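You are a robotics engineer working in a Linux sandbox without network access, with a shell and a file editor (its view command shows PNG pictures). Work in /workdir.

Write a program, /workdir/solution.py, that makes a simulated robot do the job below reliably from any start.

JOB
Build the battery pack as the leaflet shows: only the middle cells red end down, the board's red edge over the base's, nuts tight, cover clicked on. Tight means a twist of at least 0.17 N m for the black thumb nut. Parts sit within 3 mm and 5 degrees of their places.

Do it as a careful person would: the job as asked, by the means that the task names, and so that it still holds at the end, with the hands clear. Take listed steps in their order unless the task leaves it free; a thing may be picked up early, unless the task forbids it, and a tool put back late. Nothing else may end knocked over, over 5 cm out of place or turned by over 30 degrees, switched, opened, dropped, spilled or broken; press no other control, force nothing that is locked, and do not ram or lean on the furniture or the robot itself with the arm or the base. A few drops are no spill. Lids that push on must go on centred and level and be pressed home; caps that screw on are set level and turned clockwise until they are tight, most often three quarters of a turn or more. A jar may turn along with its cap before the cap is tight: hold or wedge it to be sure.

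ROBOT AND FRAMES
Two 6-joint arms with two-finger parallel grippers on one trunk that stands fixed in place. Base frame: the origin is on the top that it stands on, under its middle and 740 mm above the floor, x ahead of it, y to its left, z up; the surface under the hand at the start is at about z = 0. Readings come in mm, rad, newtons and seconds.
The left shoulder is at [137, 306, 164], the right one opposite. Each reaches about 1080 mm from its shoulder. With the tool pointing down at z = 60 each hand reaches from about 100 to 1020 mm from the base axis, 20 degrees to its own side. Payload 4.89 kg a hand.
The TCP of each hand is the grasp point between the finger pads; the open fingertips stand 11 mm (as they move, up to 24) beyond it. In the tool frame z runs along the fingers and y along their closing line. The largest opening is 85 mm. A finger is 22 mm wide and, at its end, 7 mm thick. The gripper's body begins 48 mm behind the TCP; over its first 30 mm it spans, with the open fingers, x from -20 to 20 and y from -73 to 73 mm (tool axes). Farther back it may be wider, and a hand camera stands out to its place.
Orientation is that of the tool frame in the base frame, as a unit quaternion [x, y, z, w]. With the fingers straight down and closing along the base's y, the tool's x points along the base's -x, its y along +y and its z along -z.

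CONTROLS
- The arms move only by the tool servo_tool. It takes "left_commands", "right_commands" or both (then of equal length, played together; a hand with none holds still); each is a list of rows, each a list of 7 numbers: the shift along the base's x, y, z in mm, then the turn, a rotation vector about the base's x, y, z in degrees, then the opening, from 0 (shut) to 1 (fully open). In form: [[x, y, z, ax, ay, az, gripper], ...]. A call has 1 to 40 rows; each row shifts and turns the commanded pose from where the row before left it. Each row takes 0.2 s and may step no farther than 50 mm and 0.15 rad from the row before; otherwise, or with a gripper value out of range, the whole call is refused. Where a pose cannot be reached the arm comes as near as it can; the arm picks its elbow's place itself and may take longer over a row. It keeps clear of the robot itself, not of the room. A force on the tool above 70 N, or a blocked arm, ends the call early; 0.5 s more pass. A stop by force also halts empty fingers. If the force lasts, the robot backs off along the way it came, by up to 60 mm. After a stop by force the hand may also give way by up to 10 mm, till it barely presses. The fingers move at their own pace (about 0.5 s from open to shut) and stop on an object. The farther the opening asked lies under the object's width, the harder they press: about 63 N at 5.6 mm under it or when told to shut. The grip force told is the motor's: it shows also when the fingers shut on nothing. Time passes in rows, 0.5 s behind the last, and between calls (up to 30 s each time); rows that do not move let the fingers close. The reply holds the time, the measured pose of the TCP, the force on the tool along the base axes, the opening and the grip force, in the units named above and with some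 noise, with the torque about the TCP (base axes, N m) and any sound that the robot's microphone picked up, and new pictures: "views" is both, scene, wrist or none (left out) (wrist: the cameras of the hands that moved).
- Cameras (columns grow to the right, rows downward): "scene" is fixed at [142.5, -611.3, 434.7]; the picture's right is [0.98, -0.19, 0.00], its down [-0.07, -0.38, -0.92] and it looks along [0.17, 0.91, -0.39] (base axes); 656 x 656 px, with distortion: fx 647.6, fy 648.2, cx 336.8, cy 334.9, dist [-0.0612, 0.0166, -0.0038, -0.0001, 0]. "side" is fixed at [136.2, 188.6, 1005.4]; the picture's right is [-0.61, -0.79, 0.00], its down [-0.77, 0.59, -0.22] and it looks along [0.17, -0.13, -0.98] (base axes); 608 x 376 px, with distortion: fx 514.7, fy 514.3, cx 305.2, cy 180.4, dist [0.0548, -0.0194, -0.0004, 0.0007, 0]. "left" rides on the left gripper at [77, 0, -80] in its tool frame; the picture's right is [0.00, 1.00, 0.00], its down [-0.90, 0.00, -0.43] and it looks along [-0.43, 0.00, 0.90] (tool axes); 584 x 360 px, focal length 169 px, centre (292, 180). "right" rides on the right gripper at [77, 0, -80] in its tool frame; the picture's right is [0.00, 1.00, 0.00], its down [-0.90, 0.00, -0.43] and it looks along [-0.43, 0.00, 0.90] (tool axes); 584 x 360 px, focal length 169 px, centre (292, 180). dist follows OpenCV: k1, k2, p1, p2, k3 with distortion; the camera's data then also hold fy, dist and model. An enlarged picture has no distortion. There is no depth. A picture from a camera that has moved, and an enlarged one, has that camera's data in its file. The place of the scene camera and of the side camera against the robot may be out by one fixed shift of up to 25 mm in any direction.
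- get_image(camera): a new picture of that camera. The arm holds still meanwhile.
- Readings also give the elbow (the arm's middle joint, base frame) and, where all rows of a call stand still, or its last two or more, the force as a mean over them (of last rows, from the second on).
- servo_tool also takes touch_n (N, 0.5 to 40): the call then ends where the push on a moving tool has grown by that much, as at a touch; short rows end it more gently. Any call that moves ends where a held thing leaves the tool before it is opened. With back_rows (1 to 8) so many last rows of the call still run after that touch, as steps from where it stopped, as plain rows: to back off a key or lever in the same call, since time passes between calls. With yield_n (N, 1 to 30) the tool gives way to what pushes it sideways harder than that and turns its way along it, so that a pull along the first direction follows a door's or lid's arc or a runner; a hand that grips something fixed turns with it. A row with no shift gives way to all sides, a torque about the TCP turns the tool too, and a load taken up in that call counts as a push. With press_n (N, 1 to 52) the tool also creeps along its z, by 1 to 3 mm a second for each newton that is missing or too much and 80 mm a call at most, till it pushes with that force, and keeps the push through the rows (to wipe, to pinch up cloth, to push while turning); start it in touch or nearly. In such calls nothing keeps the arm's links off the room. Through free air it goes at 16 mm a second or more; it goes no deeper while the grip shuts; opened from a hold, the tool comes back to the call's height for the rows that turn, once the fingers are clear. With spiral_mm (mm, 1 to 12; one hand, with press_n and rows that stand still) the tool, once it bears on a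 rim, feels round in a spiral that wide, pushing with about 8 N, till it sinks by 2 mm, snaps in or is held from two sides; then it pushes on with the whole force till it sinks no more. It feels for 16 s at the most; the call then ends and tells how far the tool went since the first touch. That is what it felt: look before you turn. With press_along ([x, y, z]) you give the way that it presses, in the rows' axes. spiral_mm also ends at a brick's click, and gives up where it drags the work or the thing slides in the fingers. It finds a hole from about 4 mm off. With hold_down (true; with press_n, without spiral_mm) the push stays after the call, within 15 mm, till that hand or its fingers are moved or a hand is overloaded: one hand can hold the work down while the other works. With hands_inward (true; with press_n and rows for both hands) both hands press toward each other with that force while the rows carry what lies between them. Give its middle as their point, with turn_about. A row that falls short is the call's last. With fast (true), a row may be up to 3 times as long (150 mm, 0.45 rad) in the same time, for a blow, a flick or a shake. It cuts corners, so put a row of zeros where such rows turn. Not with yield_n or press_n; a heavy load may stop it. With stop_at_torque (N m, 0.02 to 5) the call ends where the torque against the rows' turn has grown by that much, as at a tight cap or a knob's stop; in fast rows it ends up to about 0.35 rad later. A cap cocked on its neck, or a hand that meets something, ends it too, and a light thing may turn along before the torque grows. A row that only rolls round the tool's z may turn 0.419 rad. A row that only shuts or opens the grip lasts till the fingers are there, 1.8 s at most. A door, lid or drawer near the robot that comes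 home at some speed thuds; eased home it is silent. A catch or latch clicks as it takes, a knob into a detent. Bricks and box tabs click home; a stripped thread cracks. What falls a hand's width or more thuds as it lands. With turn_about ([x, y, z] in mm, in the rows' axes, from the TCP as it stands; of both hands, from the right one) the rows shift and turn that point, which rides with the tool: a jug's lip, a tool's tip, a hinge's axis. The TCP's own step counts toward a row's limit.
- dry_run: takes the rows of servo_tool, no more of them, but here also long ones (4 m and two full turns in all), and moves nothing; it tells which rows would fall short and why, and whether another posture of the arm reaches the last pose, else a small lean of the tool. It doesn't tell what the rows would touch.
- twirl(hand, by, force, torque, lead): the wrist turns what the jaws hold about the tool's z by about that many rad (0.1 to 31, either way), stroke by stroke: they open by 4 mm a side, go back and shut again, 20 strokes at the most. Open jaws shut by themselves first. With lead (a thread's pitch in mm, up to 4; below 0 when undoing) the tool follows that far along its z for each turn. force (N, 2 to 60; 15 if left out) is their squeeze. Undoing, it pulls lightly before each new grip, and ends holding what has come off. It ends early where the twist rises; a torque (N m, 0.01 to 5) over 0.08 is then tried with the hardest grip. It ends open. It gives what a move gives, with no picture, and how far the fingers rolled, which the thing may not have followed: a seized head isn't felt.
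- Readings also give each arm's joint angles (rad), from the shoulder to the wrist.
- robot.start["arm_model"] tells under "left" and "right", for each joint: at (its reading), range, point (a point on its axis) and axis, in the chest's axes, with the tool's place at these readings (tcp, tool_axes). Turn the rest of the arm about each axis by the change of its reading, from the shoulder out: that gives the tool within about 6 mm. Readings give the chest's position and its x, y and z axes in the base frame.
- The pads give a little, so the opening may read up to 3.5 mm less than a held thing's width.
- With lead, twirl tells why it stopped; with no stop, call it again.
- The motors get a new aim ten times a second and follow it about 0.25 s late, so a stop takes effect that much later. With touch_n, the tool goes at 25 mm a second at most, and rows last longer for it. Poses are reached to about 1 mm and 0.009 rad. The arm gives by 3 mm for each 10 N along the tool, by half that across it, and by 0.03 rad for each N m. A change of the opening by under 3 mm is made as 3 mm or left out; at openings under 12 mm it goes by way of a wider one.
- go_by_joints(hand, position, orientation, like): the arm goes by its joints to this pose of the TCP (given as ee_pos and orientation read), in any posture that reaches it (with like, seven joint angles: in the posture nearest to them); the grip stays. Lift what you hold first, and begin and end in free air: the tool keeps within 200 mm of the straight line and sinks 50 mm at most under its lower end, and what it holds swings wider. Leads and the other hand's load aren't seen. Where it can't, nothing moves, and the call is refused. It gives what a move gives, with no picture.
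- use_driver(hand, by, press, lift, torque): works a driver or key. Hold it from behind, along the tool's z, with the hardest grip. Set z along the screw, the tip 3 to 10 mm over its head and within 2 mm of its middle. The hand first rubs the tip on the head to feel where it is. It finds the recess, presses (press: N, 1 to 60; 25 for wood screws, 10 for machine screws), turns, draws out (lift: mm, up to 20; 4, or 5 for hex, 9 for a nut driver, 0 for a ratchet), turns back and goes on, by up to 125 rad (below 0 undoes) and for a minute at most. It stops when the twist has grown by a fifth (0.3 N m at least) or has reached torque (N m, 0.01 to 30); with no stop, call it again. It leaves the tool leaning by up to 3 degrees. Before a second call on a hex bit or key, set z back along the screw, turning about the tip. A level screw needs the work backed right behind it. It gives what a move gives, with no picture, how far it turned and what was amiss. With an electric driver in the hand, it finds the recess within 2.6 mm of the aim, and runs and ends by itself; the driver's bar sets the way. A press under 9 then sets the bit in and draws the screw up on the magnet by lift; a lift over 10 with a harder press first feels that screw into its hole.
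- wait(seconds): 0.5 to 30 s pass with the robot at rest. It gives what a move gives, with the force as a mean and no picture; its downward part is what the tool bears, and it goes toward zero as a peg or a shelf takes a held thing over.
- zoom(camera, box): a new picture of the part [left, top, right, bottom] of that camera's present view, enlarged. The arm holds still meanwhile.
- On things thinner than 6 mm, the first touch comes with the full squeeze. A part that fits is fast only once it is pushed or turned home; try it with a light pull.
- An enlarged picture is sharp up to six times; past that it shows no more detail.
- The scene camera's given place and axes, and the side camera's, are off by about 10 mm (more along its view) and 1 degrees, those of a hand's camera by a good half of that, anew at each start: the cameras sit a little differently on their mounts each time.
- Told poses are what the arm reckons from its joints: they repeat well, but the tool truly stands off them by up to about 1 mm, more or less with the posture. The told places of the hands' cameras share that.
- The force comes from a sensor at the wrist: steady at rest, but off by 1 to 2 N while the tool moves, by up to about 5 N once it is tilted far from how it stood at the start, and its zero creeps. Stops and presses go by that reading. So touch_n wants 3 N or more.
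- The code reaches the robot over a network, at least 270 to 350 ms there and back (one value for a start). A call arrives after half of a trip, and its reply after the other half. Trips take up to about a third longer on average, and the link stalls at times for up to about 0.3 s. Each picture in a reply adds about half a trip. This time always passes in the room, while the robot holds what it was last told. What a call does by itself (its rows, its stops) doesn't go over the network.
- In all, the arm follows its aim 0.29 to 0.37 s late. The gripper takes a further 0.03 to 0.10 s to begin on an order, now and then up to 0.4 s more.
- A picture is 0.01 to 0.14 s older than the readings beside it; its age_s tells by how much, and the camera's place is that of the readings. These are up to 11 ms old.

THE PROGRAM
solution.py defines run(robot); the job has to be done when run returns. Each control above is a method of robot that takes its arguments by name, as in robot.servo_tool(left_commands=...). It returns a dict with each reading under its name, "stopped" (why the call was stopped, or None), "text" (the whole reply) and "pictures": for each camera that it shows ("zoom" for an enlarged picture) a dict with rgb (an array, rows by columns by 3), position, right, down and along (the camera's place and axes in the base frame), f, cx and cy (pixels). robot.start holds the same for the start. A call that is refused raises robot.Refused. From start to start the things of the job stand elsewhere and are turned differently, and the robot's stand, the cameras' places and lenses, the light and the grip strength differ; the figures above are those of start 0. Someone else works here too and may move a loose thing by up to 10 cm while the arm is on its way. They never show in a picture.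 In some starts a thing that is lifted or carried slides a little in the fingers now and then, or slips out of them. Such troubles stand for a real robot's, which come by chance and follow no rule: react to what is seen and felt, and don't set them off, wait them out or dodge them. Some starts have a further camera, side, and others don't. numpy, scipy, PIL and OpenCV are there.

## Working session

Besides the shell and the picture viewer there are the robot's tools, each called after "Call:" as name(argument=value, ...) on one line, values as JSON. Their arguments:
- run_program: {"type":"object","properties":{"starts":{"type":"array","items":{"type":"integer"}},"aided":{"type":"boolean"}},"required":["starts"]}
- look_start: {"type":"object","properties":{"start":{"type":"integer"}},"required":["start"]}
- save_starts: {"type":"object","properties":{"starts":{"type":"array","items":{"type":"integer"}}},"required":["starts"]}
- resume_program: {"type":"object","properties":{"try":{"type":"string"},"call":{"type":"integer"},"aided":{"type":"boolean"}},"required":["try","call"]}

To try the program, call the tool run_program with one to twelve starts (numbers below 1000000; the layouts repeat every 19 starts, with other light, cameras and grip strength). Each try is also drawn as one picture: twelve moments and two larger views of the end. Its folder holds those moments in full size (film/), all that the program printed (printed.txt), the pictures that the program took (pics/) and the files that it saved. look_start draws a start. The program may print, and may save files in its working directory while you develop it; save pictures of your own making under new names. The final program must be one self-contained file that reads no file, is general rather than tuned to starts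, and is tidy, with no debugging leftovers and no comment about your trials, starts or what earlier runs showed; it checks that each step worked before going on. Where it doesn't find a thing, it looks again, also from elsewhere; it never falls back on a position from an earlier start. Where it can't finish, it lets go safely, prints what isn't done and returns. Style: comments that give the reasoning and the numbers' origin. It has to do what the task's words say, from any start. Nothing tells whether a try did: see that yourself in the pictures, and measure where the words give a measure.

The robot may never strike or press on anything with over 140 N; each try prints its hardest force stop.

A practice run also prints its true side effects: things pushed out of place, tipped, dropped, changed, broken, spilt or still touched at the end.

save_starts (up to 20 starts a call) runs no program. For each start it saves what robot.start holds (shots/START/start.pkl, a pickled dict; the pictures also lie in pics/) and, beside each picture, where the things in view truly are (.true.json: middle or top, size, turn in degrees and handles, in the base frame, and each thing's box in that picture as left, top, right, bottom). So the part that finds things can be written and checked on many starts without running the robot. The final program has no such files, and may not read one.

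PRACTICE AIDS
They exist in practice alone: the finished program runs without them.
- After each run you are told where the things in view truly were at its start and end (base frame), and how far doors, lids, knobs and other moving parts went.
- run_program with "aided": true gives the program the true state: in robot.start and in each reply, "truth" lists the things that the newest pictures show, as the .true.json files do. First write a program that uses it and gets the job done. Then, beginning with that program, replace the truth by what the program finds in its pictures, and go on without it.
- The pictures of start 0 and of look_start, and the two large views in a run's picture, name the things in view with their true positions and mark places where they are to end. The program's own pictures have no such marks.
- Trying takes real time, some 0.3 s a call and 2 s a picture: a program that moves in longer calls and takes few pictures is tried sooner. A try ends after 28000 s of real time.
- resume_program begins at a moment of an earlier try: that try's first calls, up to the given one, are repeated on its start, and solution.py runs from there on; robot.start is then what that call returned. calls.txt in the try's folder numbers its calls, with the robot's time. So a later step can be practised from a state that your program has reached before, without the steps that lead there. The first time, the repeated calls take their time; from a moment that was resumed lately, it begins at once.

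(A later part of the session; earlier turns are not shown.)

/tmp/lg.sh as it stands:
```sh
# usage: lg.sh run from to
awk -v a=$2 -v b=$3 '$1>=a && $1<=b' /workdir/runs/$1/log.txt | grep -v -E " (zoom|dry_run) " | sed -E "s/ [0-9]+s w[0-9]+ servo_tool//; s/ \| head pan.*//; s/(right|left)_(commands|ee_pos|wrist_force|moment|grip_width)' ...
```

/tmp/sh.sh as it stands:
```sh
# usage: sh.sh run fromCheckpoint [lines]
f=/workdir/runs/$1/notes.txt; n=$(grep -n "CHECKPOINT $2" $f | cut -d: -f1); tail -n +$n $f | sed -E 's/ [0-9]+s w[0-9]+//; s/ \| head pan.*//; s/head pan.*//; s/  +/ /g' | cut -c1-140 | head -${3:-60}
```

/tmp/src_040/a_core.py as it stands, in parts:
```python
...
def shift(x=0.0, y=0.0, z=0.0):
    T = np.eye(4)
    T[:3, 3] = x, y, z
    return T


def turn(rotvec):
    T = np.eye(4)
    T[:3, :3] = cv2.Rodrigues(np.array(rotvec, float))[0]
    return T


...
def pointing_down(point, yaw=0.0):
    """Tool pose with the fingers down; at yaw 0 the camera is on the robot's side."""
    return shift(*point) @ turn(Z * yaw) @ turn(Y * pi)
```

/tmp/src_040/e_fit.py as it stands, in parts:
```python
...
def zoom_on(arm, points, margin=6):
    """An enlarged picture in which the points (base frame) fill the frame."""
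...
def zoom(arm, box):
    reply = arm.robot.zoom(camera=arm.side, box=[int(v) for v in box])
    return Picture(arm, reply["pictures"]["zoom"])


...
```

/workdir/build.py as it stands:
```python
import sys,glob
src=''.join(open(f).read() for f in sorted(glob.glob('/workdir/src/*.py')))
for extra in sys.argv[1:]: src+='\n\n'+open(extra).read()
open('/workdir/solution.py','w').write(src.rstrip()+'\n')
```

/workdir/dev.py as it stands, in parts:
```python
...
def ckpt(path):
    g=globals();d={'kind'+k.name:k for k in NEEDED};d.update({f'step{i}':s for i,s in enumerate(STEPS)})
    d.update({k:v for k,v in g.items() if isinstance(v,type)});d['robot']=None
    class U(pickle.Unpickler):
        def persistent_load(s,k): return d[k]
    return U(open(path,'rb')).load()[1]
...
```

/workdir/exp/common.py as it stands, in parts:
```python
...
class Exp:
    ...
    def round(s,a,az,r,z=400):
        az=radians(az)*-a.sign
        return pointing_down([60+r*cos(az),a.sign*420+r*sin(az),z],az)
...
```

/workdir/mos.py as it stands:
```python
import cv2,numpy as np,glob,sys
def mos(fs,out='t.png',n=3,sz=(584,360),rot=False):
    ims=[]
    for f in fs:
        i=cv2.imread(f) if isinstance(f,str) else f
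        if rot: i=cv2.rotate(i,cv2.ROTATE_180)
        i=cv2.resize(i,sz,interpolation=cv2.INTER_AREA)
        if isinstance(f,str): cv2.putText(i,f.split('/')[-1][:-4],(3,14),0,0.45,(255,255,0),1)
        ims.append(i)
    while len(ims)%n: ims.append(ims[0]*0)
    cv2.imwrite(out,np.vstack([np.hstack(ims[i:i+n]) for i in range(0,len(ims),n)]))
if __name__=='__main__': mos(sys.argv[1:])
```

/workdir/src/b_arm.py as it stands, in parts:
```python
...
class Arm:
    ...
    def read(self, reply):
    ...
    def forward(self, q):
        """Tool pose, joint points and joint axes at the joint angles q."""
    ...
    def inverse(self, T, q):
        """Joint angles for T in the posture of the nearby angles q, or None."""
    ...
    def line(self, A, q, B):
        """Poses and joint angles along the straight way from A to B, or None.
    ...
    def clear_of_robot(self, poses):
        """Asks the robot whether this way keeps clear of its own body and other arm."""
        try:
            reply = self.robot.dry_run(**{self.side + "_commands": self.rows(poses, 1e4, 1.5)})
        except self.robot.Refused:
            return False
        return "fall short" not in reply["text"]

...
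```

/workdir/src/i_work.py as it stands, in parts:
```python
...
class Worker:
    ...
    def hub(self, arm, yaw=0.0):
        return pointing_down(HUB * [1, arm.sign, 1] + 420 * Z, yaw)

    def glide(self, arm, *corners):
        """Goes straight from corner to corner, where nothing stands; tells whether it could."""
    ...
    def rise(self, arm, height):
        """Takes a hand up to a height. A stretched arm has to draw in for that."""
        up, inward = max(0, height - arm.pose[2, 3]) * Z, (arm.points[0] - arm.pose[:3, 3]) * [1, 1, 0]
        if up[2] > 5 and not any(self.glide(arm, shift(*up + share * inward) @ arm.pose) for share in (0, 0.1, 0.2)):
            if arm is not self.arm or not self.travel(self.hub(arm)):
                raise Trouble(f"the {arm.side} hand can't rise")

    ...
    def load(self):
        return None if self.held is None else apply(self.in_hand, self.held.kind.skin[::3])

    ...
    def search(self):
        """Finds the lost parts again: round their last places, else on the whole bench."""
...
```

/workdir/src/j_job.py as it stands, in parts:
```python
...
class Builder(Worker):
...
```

```bash
cd /workdir; grep -E "stock \[|have" runs/041_start10/notes.txt | cut -c1-900; bash /tmp/sh.sh 041_start10 s09 14; bash /tmp/sh.sh 041_start7 s14 50 | grep -v "sight pack"; grep -h "leant" runs/041*/log.txt | sed -E 's/ [0-9]+s w[0-9]+ servo_tool//; s/head pan[^|]*//; s/(right|left)_(commands|ee_pos|wrist_force|moment|grip_width)//g; s/  +/ /g' | cut -c1-260
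```

```text
109 135s w181 have 17
109 135s w217 stock [('cover', [413.0, 270.0, 66.0]), ('board', [422.0, -167.0, 7.0]), ('holder', [73.0, 256.0, 9.0]), ('holder', [216.0, 230.0, 9.0]), ('cell', [285.0, -141.0, 32.0]), ('cell', [255.0, -45.0, 32.0]), ('cell', [226.0, -89.0, 38.0]), ('cell', [175.0, -53.0, 38.0]), ('cell', [180.0, -95.0, 38.0]), ('cell', [233.0, -130.0, 38.0]), ('base', [233.0, 75.0, 43.0]), ('spacer', [138.0, 121.0, 14.0]), ('spacer', [367.0, 79.0, 15.0]), ('module', [445.0, -68.0, 7.0]), ('fuse', [94.0, 62.0, 3.0]), ('nut', [328.0, 202.0, 8.0]), ('nut', [321.0, 138.0, 8.0])]
422 CHECKPOINT s09
426 chosen holder right 0 0 78 10.30 [0. 0. 0.] 68 5.80
428 sight holder 0.99 1.00 at [ 73.7 256. -0.1] d [ 0.63 -0.41 -0.08] r [-0.04 -0.25 -0.02]
431 sight holder 0.99 1.00 at [ 73.4 256. 0.1] d [-0.22 0.01 0.15] r [0.06 0.09 0.01]
437 TROUBLE the holder is not between the fingers
454 found holder 0.00 0.00 at [ 72.9 256.6 -0. ] d [-0.52 0.63 -0.07] r [-0.01 0.16 -0.04]
507 TROUBLE the holder is out of reach as it seems to lie
521 found holder 0.00 0.00 at [ 73. 256.4 -0. ] d [ 0.1 -0.15 0. ] r [ -0. 0. 180.]
553 TROUBLE the holder is out of reach as it seems to lie
567 found holder 0.00 0.00 at [ 73. 256.5 -0. ] d [0.01 0.02 0. ] r [ 0. 0. -0.14]
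597 TROUBLE the holder is out of reach as it seems to lie
611 found holder 0.00 0.00 at [ 72.9 256.5 0. ] d [-0.07 0.02 0. ] r [-0. 0. 0.04]
641 TROUBLE the holder is out of reach as it seems to lie
655 found holder 0.00 0.00 at [ 72.9 256.5 0. ] d [-0.02 0.02 -0. ] r [-0. -0. 0.09]
1141 CHECKPOINT s14
1145 chosen fuse right 0 35 39 11.50 [0. 0. 0.] 29 1.40
1147 sight fuse 0.93 1.00 at [ 408.5 -267.8 2.8] d [-0.05 0.24 0.01] r [-0.1 0.03 -0.87]
1150 sight fuse 0.97 1.00 at [ 408.6 -267.3 2.8] d [ 0.09 0.44 -0. ] r [ 0.01 -0.01 0.14]
1153 gripped fuse 18.80 0.00 at [-4.1 -0.1 30.6] d [-0.15 -0.11 -0.53] r [ 0.11 0.02 -0.01]
1158 on pack board 0.89 0.49 at [177.2 39.2 79.2] d [-0.05 0. 0.06] r [-0.1 -0.08 0. ]
1161 in hand fuse0.76 0.76 0.93 at [163.3 31.8 133.6] d [0.06 0.45 0.05] r [ 0.05 0.71 -0.03]
1168 press 24 
1170 in hand fuse1.00 1.00 0.22 at [163.3 31.6 98.1] d [0.4 0.23 0.32] r [ 0.09 0.29 -0.05]
1170 plug 0 5.82 -0.30
1171 pull -5.00
1172 press 24 
1176 on pack fuse 0.87 0.75 at [163.6 31.7 93.1] d [ 0.2 -0.37 0.41] r [-0.03 -0.31 -0.43]
1182 on top 3.61
1183 press 50 
1184 pressed 1.91
1186 on pack fuse 0.57 1.00 at [164.7 32.4 95.3] d [0.46 0.09 3.08] r [-0.34 0.5 0.07]
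1186 TROUBLE the fuse does not snap home
1189 on pack fuse 0.56 1.00 at [164.2 32. 95.2] d [-0.09 -0.18 3.08] r [-0.01 0.05 -0.07]
1194 on top 3.29
1195 press 50 
1196 pressed 2.19
1198 on pack fuse 0.56 1.00 at [164.1 32.1 95.1] d [-0.18 -0.21 2.84] r [-0.04 -0.06 -0.23]
1198 TROUBLE the fuse does not snap home
1201 on pack fuse 0.57 0.99 at [164.6 32.3 94.6] d [0.25 0.04 2.45] r [-0.1 0.5 0.07]
1206 on top 2.96
1207 press 50 
1208 pressed 2.06
1210 on pack fuse 0.53 1.00 at [164.8 32.6 95.1] d [0.24 0.11 2.87] r [-0.28 0.42 -0.36]
1210 TROUBLE the fuse does not snap home
1213 on pack fuse 0.57 1.00 at [164.7 32.3 94.6] d [0.26 0.05 2.49] r [-0.04 0.29 -0.22]
1218 on top 2.68
1219 press 50 heard: snap
1220 pressed -1.02
1222 on pack fuse 0.59 1.00 at [164.6 32.6 91.8] d [ 0.23 0.22 -0.38] r [-0.72 1.24 -0.09]
1222 CHECKPOINT s15
1228 chosen cover right 1 45 85.00 11.50 [0. 0. 0.] 78 6.50
1231 sight cover 0.83 0.97 at [466.4 243.4 34.7] d [ 1.4 -0.29 -0.32] r [-0.1 -0.15 -0.05]
1234 sight cover 0.89 0.97 at [466.4 243.5 34.5] d [ 0.04 0.07 -0.18] r [-0. 0.08 0.01]
1237 gripped cover 68.00 0.00 at [ 87.1 -0.6 101.6] d [-0.97 -0.59 1.07] r [ 0.37 -0.1 0. ]
1242 in hand cover0.65 0.65 0.84 at [319. 221.9 54. ] d [ 0.97 -0.32 0.64] r [0.21 0.15 0.04]
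160 {'': '17 rows sum [192.36 81.93 53.57 0.07 0.31 -86.07] g49.0'} => : [237.5, 316.8, 132.4] | : [-0.3, -0.5, -0.9] | : [0.06, -0.05, 0.01] | : 58.0 | the left upper arm leant on something, up to 9 N
```

```bash
cd /workdir && bash /tmp/lg.sh 041_start10 429 440 220; bash /tmp/lg.sh 041_start7 1182 1184 220;  bash /tmp/lg.sh 041_start7 1194 1196 220; bash /tmp/lg.sh 041_start7 1206 1208 220; bash /tmp/lg.sh 041_start7 1218 1220 220; bash /tmp/lg.sh 041_start11 148 162 220; grep -h "'press_n': 50" runs/04[01]*/log.txt | sed -E "s/.*commands': '([0-9]+) rows.*wrist_force: ([^|]*).*moment: ([^|]*)\|(.*)/\2 \4/; s/(right|left)_grip_width://; s/head pan[^|]*//; s/\| *stops.*//; s/\| *hardest.*//" | tr '\n' ';' | tr -s ' '
```

```text
429 {5 rows sum [ -0.65 -0.23 -33.05 0.18 -0.6 0.21] g78.0} => [73.3, 255.8, 46.1] | [-0.1, 0.8, 0.0] | [-0.1, -0.04, 0.03] | 78.1
430 {3 rows sum [ 0. 0. -10.75 -0. -0. 0. ] g78.0} => [73.0, 255.7, 42.6] | [-0.9, 0.7, 0.0] | [-0.07, -0.14, 0.02] | 78.1 | right hand out of reach, approached as far as the arm can: row 1 (row 1: the arm would meet the
432 {3 rows sum [ 0.36 0.26 2.91 0.15 0.52 -0.23] g78.0} => [73.3, 255.7, 45.7] | [-0.8, 0.7, -1.0] | [-0.09, -0.13, 0.01] | 78.1
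433 {3 rows sum [ 0. 0. -10.19 -0. 0. -0. ] g78.0} => [73.3, 255.7, 41.5] | [-0.4, 0.1, -0.7] | [0.0, -0.07, 0.01] | 78.1 | right hand out of reach, approached as far as the arm can: row 1 (row 1: the arm would meet the 
434 {7 rows sum [ 0. 0. -12.07 -0. 0. 0. ] g78.0, touch_n: 6} => [73.3, 255.8, 41.6] | [-0.3, 0.0, -0.6] | [0.02, -0.06, 0.01] | 78.1
435 {1 rows sum [0. 0. 0. 0. 0. 0.] g49.0} => [73.3, 255.8, 41.6] | [-0.1, 0.2, -0.7] | [-0.01, -0.03, 0.0] | 48.8
436 {2 rows sum [0. 0. 0. 0. 0. 0.] g49.0} => [73.3, 255.8, 41.6] | [-0.2, 0.1, -0.7] | [0.0, -0.04, 0.01] | 48.8
437 {1 rows sum [0. 0. 0. 0. 0. 0.] g78.0} => [73.3, 255.8, 41.6] | [-0.3, 0.1, -0.6] | [0.0, -0.05, 0.01] | 78.1
438 {3 rows sum [ 0. 0. 3. -0. 0. -0.] g78.0, touch_n: 15} => [73.0, 255.5, 44.8] | [-0.3, 0.5, -0.6] | [-0.06, -0.06, -0.01] | 78.1
439 {16 rows sum [ 0. 0. 70. -0. 0. 0.] g78.0, touch_n: 15} => [73.3, 256.3, 114.3] | [0.4, 0.7, -0.7] | [-0.09, 0.04, 0.0] | 78.1
1182 {16 rows sum [ 0. 0. -10.81 -0. 0. 0. ] g0.0, touch_n: 5} => [163.6, 32.3, 133.7] | [0.3, 3.3, 0.6] | [-0.47, 0.03, 0.0] | 0.0 | stopped in row 9 (right hand): the force on the tool changed by as much as was asked; 
1183 {8 rows sum [0. 0. 0. 0. 0. 0.] g0.0, press_n: 50, press_along: [0, 0, -1]} => [166.5, 34.0, 132.0] | [1.7, -3.3, 51.4] | [-0.64, -0.09, 0.05] | 0.0
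1184 {9 rows sum [ 0. 0. 20.16 0. 0. -0. ] g0.0} => [163.8, 32.5, 132.6] | [0.9, 2.5, 3.1] | [-0.48, 0.01, -0.01] | 0.0
1194 {16 rows sum [ 0. 0. -11.09 0. 0. -0. ] g0.0, touch_n: 5} => [164.5, 32.8, 132.9] | [0.5, 2.2, 0.9] | [-0.34, 0.09, 0.0] | 0.0 | stopped in row 10 (right hand): the force on the tool changed by as much as was asked;
1195 {8 rows sum [0. 0. 0. 0. 0. 0.] g0.0, press_n: 50, press_along: [0, 0, -1]} => [166.8, 34.1, 131.8] | [1.8, -2.7, 51.4] | [-0.68, 0.02, 0.04] | 0.0
1196 {9 rows sum [ 0. 0. 20.16 0. -0. -0. ] g0.0} => [164.4, 33.0, 132.8] | [-0.7, 4.1, 2.8] | [-0.46, 0.02, -0.02] | 0.0
1206 {15 rows sum [ 0. 0. -10.26 -0. -0. 0. ] g0.0, touch_n: 5} => [164.3, 32.7, 132.6] | [-0.2, 3.2, 0.7] | [-0.47, 0.01, 0.02] | 0.0 | stopped in row 9 (right hand): the force on the tool changed by as much as was aske
1207 {8 rows sum [0. 0. 0. 0. 0. 0.] g0.0, press_n: 50, press_along: [0, 0, -1]} => [166.7, 34.1, 131.7] | [-0.8, -3.8, 49.6] | [-0.58, 0.0, 0.08] | 0.0
1208 {8 rows sum [ 0. 0. 19.44 0. -0. -0. ] g0.0} => [164.8, 32.9, 132.4] | [-0.4, 4.1, 2.7] | [-0.39, 0.11, -0.01] | 0.0
1218 {16 rows sum [ 0. 0. -10.58 0. 0. -0. ] g0.0, touch_n: 5} => [164.5, 31.9, 132.3] | [0.6, 2.8, 0.8] | [-0.41, 0.15, 0.01] | 0.0 | stopped in row 10 (right hand): the force on the tool changed by as much as was asked
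1219 {8 rows sum [0. 0. 0. 0. 0. 0.] g0.0, press_n: 50, press_along: [0, 0, -1]} => [165.3, 32.9, 128.6] | [-1.2, -5.3, 43.8] | [-0.6, 0.12, 0.03] | 0.0 | heard: snap
1220 {8 rows sum [ 0. 0. 17.12 -0. 0. -0. ] g0.0} => [164.8, 32.1, 129.5] | [-0.4, 2.3, 1.0] | [-0.38, 0.06, 0.0] | 0.0
148 {21 rows sum [-405.03 185.07 -191.53 -0.12 0.01 24.62] g78.0} => [44.8, 235.0, 78.5] | [0.0, -0.4, -0.3] | [0.06, -0.01, 0.02] | 78.0
150 {5 rows sum [ 0.43 0.11 -32.95 -0.07 0.19 -0.05] g78.0} => [45.1, 234.1, 46.0] | [0.0, -0.8, 0.1] | [0.12, -0.02, 0.03] | 78.0
151 {3 rows sum [ 0.13 1.01 -2.45 0.05 0.18 -0.05] g78.0} => [44.9, 235.3, 42.8] | [-0.3, -0.3, 0.1] | [0.04, -0.05, 0.02] | 78.0
152 {3 rows sum [ 0. 0. -7.25 0. 0. 0. ] g78.0} => [45.5, 235.6, 35.7] | [-0.2, -0.4, -0.1] | [0.06, -0.04, 0.01] | 78.0
154 {7 rows sum [ 0. 0. -12.07 0. 0. 0. ] g78.0, touch_n: 6} => [45.7, 235.9, 24.2] | [-0.9, -0.1, 0.1] | [0.02, -0.13, 0.02] | 78.0
155 {1 rows sum [0. 0. 0. 0. 0. 0.] g49.0} => [45.6, 235.9, 24.5] | [0.2, -0.6, 0.4] | [0.11, 0.02, 0.01] | 58.0
156 {2 rows sum [0. 0. 0. 0. 0. 0.] g49.0} => [45.7, 235.9, 24.5] | [-0.9, -0.9, 1.7] | [0.1, -0.09, 0.02] | 58.0
157 {3 rows sum [ 0. 0. 4. -0. -0. -0.] g49.0} => [45.3, 235.8, 27.9] | [0.2, -0.2, -0.9] | [0.03, 0.02, 0.0] | 58.0
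158 {6 rows sum [ 0.2 -0.43 50.73 0.09 -0.3 -0.05] g49.0} => [45.2, 235.5, 78.8] | [-1.0, -0.5, -0.9] | [0.07, -0.14, 0.0] | 58.0
160 {17 rows sum [192.36 81.93 53.57 0.07 0.31 -86.07] g49.0} => [237.5, 316.8, 132.4] | [-0.3, -0.5, -0.9] | [0.06, -0.05, 0.01] | 58.0 | the left upper arm leant on something, up to 9 N
161 {3 rows sum [ 0. 0. 3. -0. 0. 0.] g49.0, touch_n: 15} => [237.3, 316.7, 135.4] | [-0.2, -0.5, -0.7] | [0.07, -0.03, 0.0] | 58.0
162 {15 rows sum [ 0. 0. 64.6 -0. 0. 0. ] g49.0, touch_n: 15} => [237.4, 316.3, 200.0] | [0.0, -0.1, -0.8] | [0.02, -0.02, -0.01] | 58.0
[-13.8, -8.2, 50.1] 0.0 | heard: snap ;[-8.5, -10.9, 51.5] 0.0 | heard: snap;[-8.2, -8.0, 49.4] 0.0 | heard: snap;[-3.7, -6.5, 47.1] 13.9 | heard: snap;[-6.6, -9.5, 49.3] 0.0;[-14.1, 8.2, 49.8] 0.0;[-10.3, 6.7, 49.1] 0.0 | heard: snap;[-13.2, 3.0, 42.1] 14.0 | heard: snap;[-12.0, 6.9, 52.3] 0.0;[-14.2, 5.2, 48.5] 0.0;[-13.1, 7.3, 48.4] 0.0;[-8.6, 2.2, 44.5] 14.0 | heard: snap;[-13.0, 5.8, 49.6] 0.0;[-3.0, -12.8, 49.3] 0.0 | heard: snap;[-10.8, 5.0, 48.9] 0.0 | heard: snap;[-7.9, 7.4, 43.8] 14.1 | heard: snap;[-8.6, 8.8, 49.0] 0.0;[-6.8, -9.2, 50.4] 0.0;[1.7, -3.3, 51.4] 0.0;[1.8, -2.7, 51.4] 0.0;[-0.8, -3.8, 49.6] 0.0;[-1.2, -5.3, 43.8] 0.0 | heard: snap;[-2.8, -10.0, 47.7] 13.9 | heard: snap;[-4.9, -8.2, 50.6] 0.0;[-8.1, -10.4, 49.8] 0.0;[-4.2, -12.8, 49.7] 0.0 | heard: snap;[-7.4, -10.8, 45.4] 14.1 | heard: snap;[-7.1, -10.6, 48.7] 0.0;[-4.3, -9.1, 49.2] 0.0;[-7.9, -11.0, 51.3] 0.0;[-6.4, -5.9, 46.3] 14.1 | heard: snap;[-5.5, -11.9, 49.8] 0.0;
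```

```bash
cd /workdir && export OMP_NUM_THREADS=1 && awk '$1>=423 && $1<=426 || $1==430 || $1>=455 && $1<=475' runs/041_start10/log.txt | sed -E 's/ [0-9]+s w[0-9]+//; s/head pan[^|]*//; s/_(commands|ee_pos|wrist_force|moment|grip_width)//g; s/  +/ /g' | cut -c1-300 | head -14; python - <<'E'
from dev import *
import re
b=ckpt('runs/041_start7/s14.ckpt'); arms={a.side:a for a in b.arms}
A=[];B=[]
for f in sorted(glob.glob('runs/04[01]*/log.txt')):
    L=open(f).read().split('\n')
    for l,m in zip(L,L[1:]):
        if "'press_n': 50" in l and 'grip_width: 0.0' in l:
            a=arms['left' if 'left_commands' in l else 'right']
            g=lambda s,k:np.array(eval(re.search(k+r': (\[.*?\])',s).group(1)))
            cmd=np.array(re.search(r'sum \[(.*?)\]',m).group(1).split()[:3],float)
            dp=g(m,'ee_pos')-g(l,'ee_pos')-cmd; dF=g(m,'wrist_force')-g(l,'wrist_force')
            h=b.hub(a);q=a.line(h,a.inverse(h,a.q_model),pointing_down(g(l,'ee_pos')))[-1][1]
            T,P,ax=a.forward(q);lv=np.cross(ax,T[:3,3]-P)
            A.append(np.c_[dF,Z*dF[2],lv[:3].T@lv[:3]@dF/1e6,lv[3:].T@lv[3:]@dF/1e6]);B.append(dp)
A=np.vstack(A);B=np.hstack(B)
for cols in ([0,1,2,3],[0,1,2]):
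    x=np.linalg.lstsq(A[:,cols],B,rcond=None)[0];print(x.round(3).tolist(),(A[:,cols]@x-B).reshape(-1,3).std(0))
r=B-0.15*(A[:,0]+A[:,1]);k=A[:,2]@r/(A[:,2]@A[:,2]);print(k,(r-k*A[:,2]).reshape(-1,3).std(0),(r-k*A[:,2]).reshape(-1,3).mean(0))
E
```

```text
423 dry_run {'right': '7 rows sum [-158.98 224.87 -105.53 0.22 0.55 87.53] g25.0'} => every row is in reach
424 dry_run {'right': '10 rows sum [ 5.63 44.67 -44.9 0.09 -0.53 -187.3 ] g25.0'} => every row is in reach
425 dry_run {'right': '6 rows sum [-158.98 224.87 -50.53 0.22 0.55 87.53] g78.0'} => every row is in reach
426 dry_run {'right': '18 rows sum [ 5.63 44.67 3.1 -0.71 0.26 -187.3 ] g78.0'} => every row is in reach
430 servo_tool {'right': '3 rows sum [ 0. 0. -10.75 -0. -0. 0. ] g78.0'} => right: [73.0, 255.7, 42.6] | right: [-0.9, 0.7, 0.0] | right: [-0.07, -0.14, 0.02] | right: 78.1 | right hand out of reach, approached as far as the arm can: row 1 (row 1: the arm would meet the robot's body; short by 8.0 mm
455 dry_run {'right': '5 rows sum [ -97.79 -89.41 -196.93 -0.24 -0.34 -2.56] g85.0'} => right hand would fall short: row 3, 4, 5 (row 3: the arm would meet the other arm; short by 78.0 mm and 0.035 rad; no clear posture reaches the last pose from here; it does with the tool turned by [0.192, 0.175, 
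456 dry_run {'right': '6 rows sum [-117.77 -88.48 -196.93 -0.24 -0.34 -2.56] g85.0'} => right hand would fall short: row 3, 4, 5, 6 (row 3: the arm would meet the other arm; short by 48.0 mm and 0.0 rad; no clear posture reaches the last pose from here; it does with the tool turned by [0.262, -0.017
457 dry_run {'right': '5 rows sum [ -77.81 -90.34 -196.93 -0.24 -0.34 -2.56] g85.0'} => right hand would fall short: row 3, 4, 5 (row 3: the arm would meet the other arm; short by 41.0 mm and 0.017 rad; no clear posture reaches the last pose from here; it does with the tool turned by [0.192, 0.175, 
458 dry_run {'right': '10 rows sum [ -97.79 -89.41 -196.93 0.31 -0.69 177.44] g85.0'} => right hand would fall short: row 3, 4, 5, 6, 7, 8, 9, 10 (row 3: the arm would meet the other arm; short by 15.0 mm and 0.279 rad; no clear posture reaches the last pose from here; it does with the tool turned b
459 dry_run {'right': '10 rows sum [ -77.81 -90.34 -196.93 0.31 -0.69 177.44] g85.0'} => right hand would fall short: row 3, 4, 5, 6, 7, 8, 9, 10 (row 3: the arm would meet the other arm; short by 7.0 mm and 0.157 rad; no clear posture reaches the last pose from here; it does with the tool turned by
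460 dry_run {'right': '10 rows sum [-117.77 -88.48 -196.93 0.31 -0.69 177.44] g85.0'} => right hand would fall short: row 3, 4, 5, 6, 7, 8, 9, 10 (row 3: the arm would meet the other arm; short by 19.0 mm and 0.367 rad; no clear posture reaches the last pose from here; it does with the tool turned b
461 dry_run {'right': '5 rows sum [ -89.61 -89.79 -195.75 0.38 24.66 -2.44] g85.0'} => right hand would fall short: row 5 (row 5: the arm would meet the robot's body; short by 19.0 mm and 0.0 rad; no clear posture reaches the last pose from here; it does with the tool turned by [0.175, 0.175, -0.07]
462 dry_run {'right': '11 rows sum [ -89.61 -89.79 -195.75 39.52 22.18 171.87] g85.0'} => right hand would fall short: row 3, 4, 5, 6, 7, 8, 9, 10, 11 (row 3: the arm would meet the other arm; short by 5.0 mm and 0.105 rad; no clear posture reaches the last pose from here; it does with the tool turn
463 dry_run {'right': '7 rows sum [ 66.93 -269.83 -136.3 -1. -0.06 -97.35] g85.0'} => every row is in reach
[0.153, 0.139, 0.303, 0.214] [0.4  0.29 0.42]
[0.152, 0.137, 0.313] [0.41 0.29 0.42]
0.2865108108921121 [0.42 0.29 0.43] [-0.24  0.07  0.09]
```

```bash
cd /workdir && grep -c "out of reach" runs/04[01]*/log.txt | tr '\n' ' '; echo; for r in 7 11 12 9; do echo "== $r"; grep -B2 -A1 -E "TROUBLE" runs/041_start$r/notes.txt | grep -v -E "snap home|on pack fuse|^--" | sed -E 's/ [0-9]+s w[0-9]+//; s/  +/ /g' | cut -c1-120 | head -9; done; for r in 7 8 9 11 12; do echo "== $r"; grep -E " (plug|pull|chosen (module|fuse) [a-z]+ 0|pressed|on top)" runs/041_start$r/notes.txt | sed -E 's/ [0-9]+s w[0-9]+//; s/  +/ /g; s/^[0-9]+ pull/p/; s/\[0. 0. 0.\]//' | tr '\n' ';' ; echo; done
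```

```text
runs/040_start3/log.txt:0 runs/040_start4/log.txt:0 runs/040_start5/log.txt:0 runs/040_start6/log.txt:0 runs/041_start10/log.txt:2 runs/041_start11/log.txt:0 runs/041_start12/log.txt:0 runs/041_start7/log.txt:0 runs/041_start8/log.txt:0 runs/041_start9/log.txt:0 
== 7
219 sight holder 0.99 1.00 at [189.5 276.4 -0. ] d [ 0.11 -0.15 -0.03] r [ 0.08 0.03 -0.01]
222 gripped holder 58.00 0.00 at [ 0.6 0.7 23.9] d [0.6 0.66 0.56] r [0.14 0.21 0.11]
224 TROUBLE the base is not where it was
232 in hand holder0.62 0.93 0.98 at [150.1 259.9 52.6] d [-0.12 0.33 2.32] r [-0.05 0.11 -0.03]
584 sight board 0.87 0.77 at [418.5 -89.6 8.1] d [ 0.42 -0.17 0.07] r [-0.13 0.09 -0. ]
587 gripped board 22.10 0.00 at [ 0.3 -0.1 29.2] d [ 0.25 -0.13 1.06] r [0.08 0.08 0.09]
589 TROUBLE the pack is not where it was
597 in hand board0.76 0.76 0.94 at [150.8 219.8 53.8] d [-0.28 0.17 -0.19] r [0.05 0.04 0.11]
1186 sight pack 0.69 0.78 at [178.6 40. 0.3] d [ 1.33 0.71 -0.33] r [ 0.26 -0.28 0.12]
== 11
153 sight holder 0.98 0.99 at [ 45.5 235.4 0.3] d [0.23 0.24 0.15] r [-0.05 0.1 0. ]
156 gripped holder 58.00 0.00 at [-0. 0.5 24.2] d [-0.03 0.5 0.87] r [0.12 0.29 0.16]
160 TROUBLE the right arm did not get through: it leant on something
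168 in hand holder0.95 0.95 1.00 at [149.2 130.1 54.2] d [ 0.22 -0.12 0.02] r [0.13 0.91 0.05]
986 sight fuse 0.93 1.00 at [420.4 102.1 2.8] d [0.68 0.17 0.02] r [ 0.04 -0.06 0.3 ]
989 sight fuse 0.29 0.00 at [414.5 96.2 2.8] d [-5.85 -5.91 -0. ] r [ -0.02 0.07 -20.36]
989 TROUBLE the fuse is not where it was
1006 found fuse 0.00 0.00 at [435.2 29.3 2.8] d [ 14.77 -72.8 -0.02] r [-0.04 0.06 0.53]
== 12
357 in hand cell0.67 0.67 0.00 at [219.5 270.3 55.2] d [ 0.32 -0.11 0.19] r [-0.02 0.26 -0.16]
364 sight cell 0.58 0.00 at [221. 270.4 -0. ] d [ 0.4 0.06 -0.29] r [-0.18 0.16 -0. ]
364 TROUBLE the cell did not stay where it was put
381 found cell 0.00 0.00 at [220.8 270.7 0. ] d [ 0.27 0.43 -0.27] r [ -0.15 0.2 -10.48]
654 sight nut 0.94 1.00 at [427.1 81.6 0. ] d [-0.19 0.1 0.04] r [-0.03 0.08 -0. ]
659 sight nut 0.28 0.98 at [421.4 75.8 0. ] d [-5.64 -5.82 -0. ] r [ 0.1 -0.11 0.81]
659 TROUBLE the nut is not where it was
676 found nut 0.00 0.00 at [405.4 12.6 0. ] d [-21.69 -68.99 -0.04] r [ 0.02 -0.08 -14.23]
== 9
255 sight cell 0.94 1.00 at [295.1 -59.8 71.1] d [-0.29 0.03 0.01] r [ 0.1 -0.01 0.72]
258 gripped cell 18.00 0.00 at [ 0.3 -1. 9.5] d [ 0.33 -0.96 0.01] r [-0.02 0.2 -0.02]
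260 TROUBLE the right arm did not get through: stopped in row 6 (right hand): the held thing left the tool; the commande
277 found cell 0.00 0.00 at [294.1 -60.1 71. ] d [-0.99 -0.17 6. ] r [ 0. 0. -99.14]
== 7
1093 chosen module right 0 55 46 11.50  36 5.40;1116 plug 0 6.97 3.60;p 0.80;p -1.00;p -1.40;1125 plug 0.80 0.31 4.40;1137 on top -1.27;1139 pressed -1.57;1145 chosen fuse right 0 35 39 11.50  29 1.40;1170 plug 0 5.82 -0.30;p -5.00;1182 on top 3.61;1184 pressed 1.91;1194 on top 3.29;1196 pressed 2.19;1206 on top 2.96;1208 pressed 2.06;1218 on top 2.68;1220 pressed -1.02;1291 on top 0.59;1293 pressed 0.39;
== 8
847 chosen module right 0 55 46 11.50  36 5.40;877 plug 0 3.58 -0.40;p -4.70;888 on top -1.57;890 pressed -2.27;896 chosen fuse right 0 55 39 7.70  29 1.30;923 plug 0 7.21 1.20;p 0.40;p -0.30;p -0.60;936 plug 0.80 7.42 0.20;p -0.10;p -0.70;p -0.60;948 plug -0.80 8.39 1.30;p -0.20;p -0.10;p -0.40;957 plug 1.60 6.38 0.80;p -1.20;p -0.10;p -0.40;973 plug -1.60 8.73 1.20;p -0.60;p 0.10;p -0.50;989 plug 0 8.20 1.70;p -0.10;p 0.10;p -0.30;1005 plug 0.80 7.02 4.70;p 0.10;p 0.50;p 0.10;1014 plug -0.80 8.34 0.80;p -0.60;p -0.70;p -1.00;1023 plug 1.60 7.01 0.70;p -0.30;p -0.30;p -0.20;1037 plug -1.60 8.69 0.20;p -0.30;p -0.30;p -0.60;1060 chosen fuse right 0 45 39 11.50  29 1.30;1082 plug 0 6.79 1.20;p 0.10;p -0.30;p -0.60;1092 plug 0.80 6.28 4.50;p -3.70;1104 on top 4.72;1106 pressed -1.88;1154 on top 0.71;1156 pressed 0.41;
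== 9
871 chosen module right 0 55 46 3.50  36 5.40;898 plug 0 0.63 3.80;906 on top 0.44;908 pressed -1.16;941 chosen fuse right 0 35 39 10.40  29 3.90;970 plug 0 0.32 5.60;979 on top -0.51;981 pressed -1.01;1025 on top 0.82;1027 pressed 0.62;
== 11
936 chosen module left 0 45 46 11.50  36 5.70;968 plug 0 0.46 0.00;976 on top -1.07;978 pressed -1.47;984 chosen fuse left 0 45 39 11.30  29 3.50;1010 chosen fuse left 0 35 39 6.30  29 3.90;1036 plug 0 -0.75 3.90;1044 on top -0.44;1046 pressed -1.24;1089 on top 0.89;1091 pressed 0.79;
== 12
841 chosen module right 0 45 46 11.40  36 5.70;870 plug 0 3.55 3.00;p 0.70;p -3.20;882 on top 2.80;884 pressed -0.80;937 chosen fuse left 0 35 31 6.70  29 1.40;959 plug 0 4.48 -3.20;p -5.60;971 on top 3.85;973 pressed -1.35;1013 on top 0.36;1015 pressed 0.06;
```

```bash
cd /workdir && ls *.png *.jpg 2>/dev/null | head -30; ls runs | head -8; ls runs/001*/ runs/002*/ | head -40
```

```text
ov_scene.png
ov_side.png
t.png
t2.png
003_start0
004_start0
005_start0
006_start0
007_start7
008_start2
009_start0
009_start1ls: cannot access 'runs/001*/': No such file or directory
ls: cannot access 'runs/002*/': No such file or directory
```

```bash
cd /workdir && export OMP_NUM_THREADS=1 && ls runs/003_start0/pics runs/004_start0/pics | grep png | tr '\n' ' '; python - <<'E'
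from mos import mos
import glob
f=sorted(glob.glob('runs/003_start0/pics/*.png'))[:12]
mos(f,'/tmp/m.png',4,(440,270))
E
```

```text
ls: cannot access 'runs/003_start0/pics': No such file or directory
ls: cannot access 'runs/004_start0/pics': No such file or directory
Traceback (most recent call last):
  File "<stdin>", line 4, in <module>
  File "/workdir/mos.py", line 11, in mos
    cv2.imwrite(out,np.vstack([np.hstack(ims[i:i+n]) for i in range(0,len(ims),n)]))
                    ~~~~~~~~~^^^^^^^^^^^^^^^^^^^^^^^^^^^^^^^^^^^^^^^^^^^^^^^^^^^^^^
ValueError: need at least one array to concatenate
```

View /tmp/m.png

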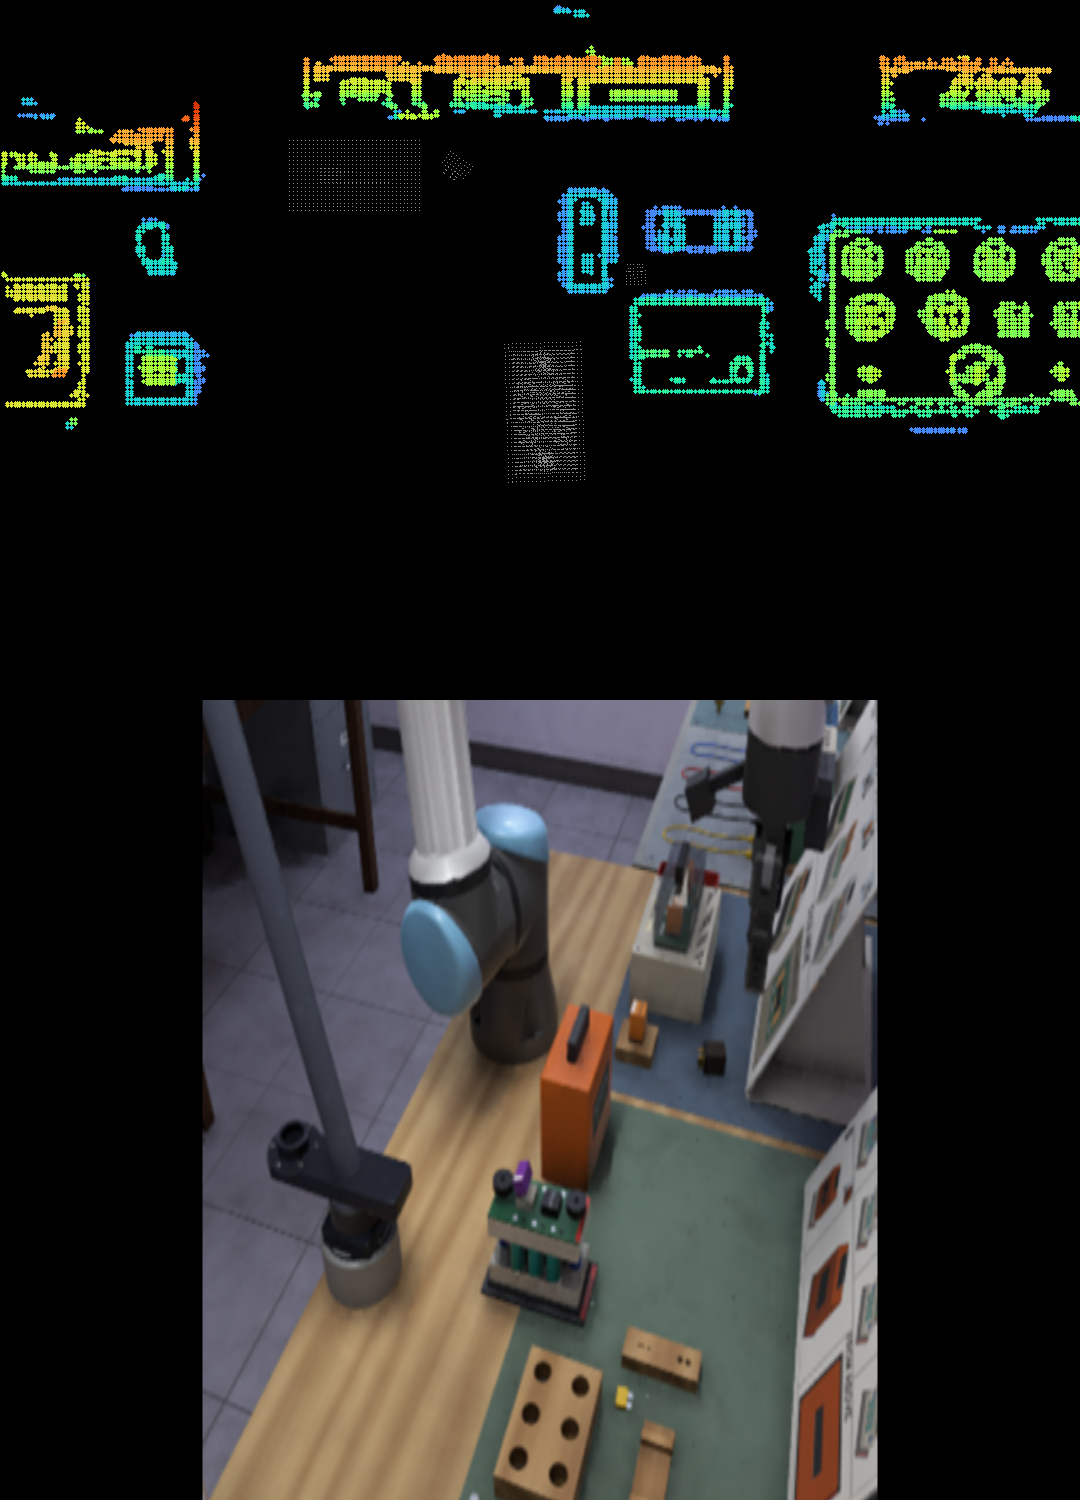

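```bash
cd /workdir && ls runs/003_start0 runs/004_start0 runs/005_start0 | tr '\n' ' '; find . -iname "*leaf*" | head; ls /tmp | grep -i -E "leaf|panel"
```

```text
runs/003_start0: calls.txt film.png printed.txt solution.py  runs/004_start0: calls.txt film.png printed.txt solution.py  runs/005_start0: calls.txt film.png printed.txt solution.py 
```

```bash
cd /workdir && cat > exp/t1.py <<'E'
def note(*a): pass
def run(robot):
    b = Builder(robot)
    for arm in b.arms:
        b.rise(arm, 330); b.glide(arm, b.hub(arm))
        for q1 in (60, 70, 80):
            for q6 in (-2.5, -1.2, 0, 1.2, 2.5):
                rest = arm.forward(np.r_[np.radians([q1, 0, 25, 25, 90]), q6])[0]
                l = arm.line(arm.pose, arm.q, rest)
                print(arm.side[0], q1, q6, l and arm.clear_of_robot([T for T, _ in l]), end='; ')
            print(rest[:3, 3].round())
        rest = arm.forward(np.r_[np.radians([50, 0, 25, 25, 90]), 0])[0]
        b.glide(arm, rest)
    arm = b.arms[0]
    b.glide(arm, b.hub(arm))
    T = shift(380, 0, 260) @ turn(-Y * radians(35)) @ turn(Y * pi)
    print(b.glide(arm, T)); 
    zoom(arm, [0, 0, 584, 360])
    for y in (130, 0, -130):
        zoom_on(arm, np.array([[540, y + 90, 10], [540, y - 90, 10], [570, y, 110]]))
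E
python build.py exp/t1.py
```

```text
(no output)
```

Call:
run_program(starts=[0])

```text
start 0: the program ran to its end; ended at 37 s after 48 calls; force stops 0; side effects: none; picture: runs/042_start0/film.png
truly, at the start (base frame, mm): battery pack base middle [252.0, 118.0, 44.0], turned -84.0 degrees; cell holder middle [342.0, 246.0, 9.0], turned -176.0 degrees; cell holder middle [341.0, 380.0, 9.0], turned 83.0 degrees; teal cell middle [178.0, -38.0, 38.0], turned 82.0 degrees; teal cell middle [184.0, 3.0, 38.0], turned 152.0 degrees; teal cell middle [177.0, -157.0, 32.0], turned -12.0 degrees; teal cell middle [266.0, 12.0, 32.0], turned -156.0 degrees; teal cell middle [217.0, -86.0, 38.0], turned 2.0 degrees; teal cell middle [223.0, -45.0, 38.0], turned 72.0 degrees; blue spacer middle [238.0, 287.0, 15.0], turned 85.0 degrees; blue spacer middle [306.0, -117.0, 15.0], turned 15.0 degrees; green contact board middle [452.0, -39.0, 16.0], turned 176.0 degrees; black thumb nut middle [418.0, 160.0, 8.0], turned 79.0 degrees; black thumb nut middle [478.0, 221.0, 8.0], turned -55.0 degrees; yellow blade fuse middle [346.0, -25.0, 3.0], turned -99.0 degrees; purple balance module middle [145.0, 109.0, 7.0], turned 10.0 degrees
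truly, at the end (base frame, mm): battery pack base middle [252.0, 118.0, 44.0], turned -84.0 degrees; cell holder middle [342.0, 246.0, 9.0], turned -176.0 degrees; cell holder middle [341.0, 380.0, 9.0], turned 83.0 degrees; teal cell middle [178.0, -38.0, 38.0], turned 82.0 degrees; teal cell middle [184.0, 3.0, 38.0], turned 152.0 degrees; teal cell middle [177.0, -157.0, 32.0], turned -12.0 degrees; teal cell middle [266.0, 12.0, 32.0], turned -156.0 degrees; teal cell middle [217.0, -86.0, 38.0], turned 2.0 degrees; teal cell middle [223.0, -45.0, 38.0], turned 72.0 degrees; blue spacer middle [238.0, 287.0, 15.0], turned 85.0 degrees; blue spacer middle [306.0, -117.0, 15.0], turned 15.0 degrees; green contact board middle [452.0, -39.0, 16.0], turned 176.0 degrees; black thumb nut middle [418.0, 160.0, 8.0], turned 79.0 degrees; black thumb nut middle [478.0, 221.0, 8.0], turned -55.0 degrees; yellow blade fuse middle [346.0, -25.0, 3.0], turned -99.0 degrees; purple balance module middle [145.0, 109.0, 7.0], turned 10.0 degrees
r 60 -2.5 True; r 60 -1.2 True; r 60 0 True; r 60 1.2 True; r 60 2.5 True; [  77. -123.  702.]
r 70 -2.5 True; r 70 -1.2 True; r 70 0 True; r 70 1.2 True; r 70 2.5 True; [  25. -125.  702.]
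r 80 -2.5 True; r 80 -1.2 True; r 80 0 True; r 80 1.2 True; r 80 2.5 True; [ -26. -135.  702.]
l 60 -2.5 True; l 60 -1.2 True; l 60 0 True; l 60 1.2 True; l 60 2.5 True; [ 77. 123. 702.]
l 70 -2.5 True; l 70 -1.2 True; l 70 0 True; l 70 1.2 True; l 70 2.5 True; [ 25. 125. 702.]
l 80 -2.5 True; l 80 -1.2 True; l 80 0 True; l 80 1.2 True; l 80 2.5 True; [-26. 135. 702.]
True
```

```bash
cd /workdir && python - <<'E'
from mos import mos
import glob,json
f=sorted(glob.glob('runs/042_start0/pics/*zoom.png'))[:4]
mos(f,'/tmp/m.png',2,(760,468))
for f in sorted(glob.glob('shots/*/pics/*_side.json')+glob.glob('runs/04*/pics/000_side.json'))[:14]: print(json.load(open(f))['position'],end=' ')
print()
for f in sorted(glob.glob('shots/*/pics/*_scene.json'))[:19]: print([round(v) for v in json.load(open(f))['position']],end=' ')
E
```

```text
[56.8, -100.3, 979.3] [8.0, -615.3, 622.4] [141.1, 252.4, 968.7] [52.6, 795.5, 681.0] [-76.2, -45.4, 1028.5] [37.4, 215.4, 998.6] [26.2, -59.4, 1040.6] [-51.2, -61.6, 1036.1] [-70.6, -756.8, 618.4] [441.5, 783.7, 627.7] [136.2, 188.6, 1005.4] [136.2, 188.6, 1005.4] [400.8, 639.4, 901.7] [-76.2, -45.4, 1028.5] 
[142, -611, 435] [-4, -296, 903] [317, -688, 644] [364, -430, 622] [507, 916, 444] [286, 666, 758] [196, 663, 625] [320, -622, 673] [79, -69, 1018] [86, -503, 886] [147, 668, 722] [-86, 19, 805] [306, -642, 668] [235, 732, 625] [351, -409, 629] [460, -623, 680] [501, 618, 703] [518, 664, 616] [62, -629, 627] 
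```

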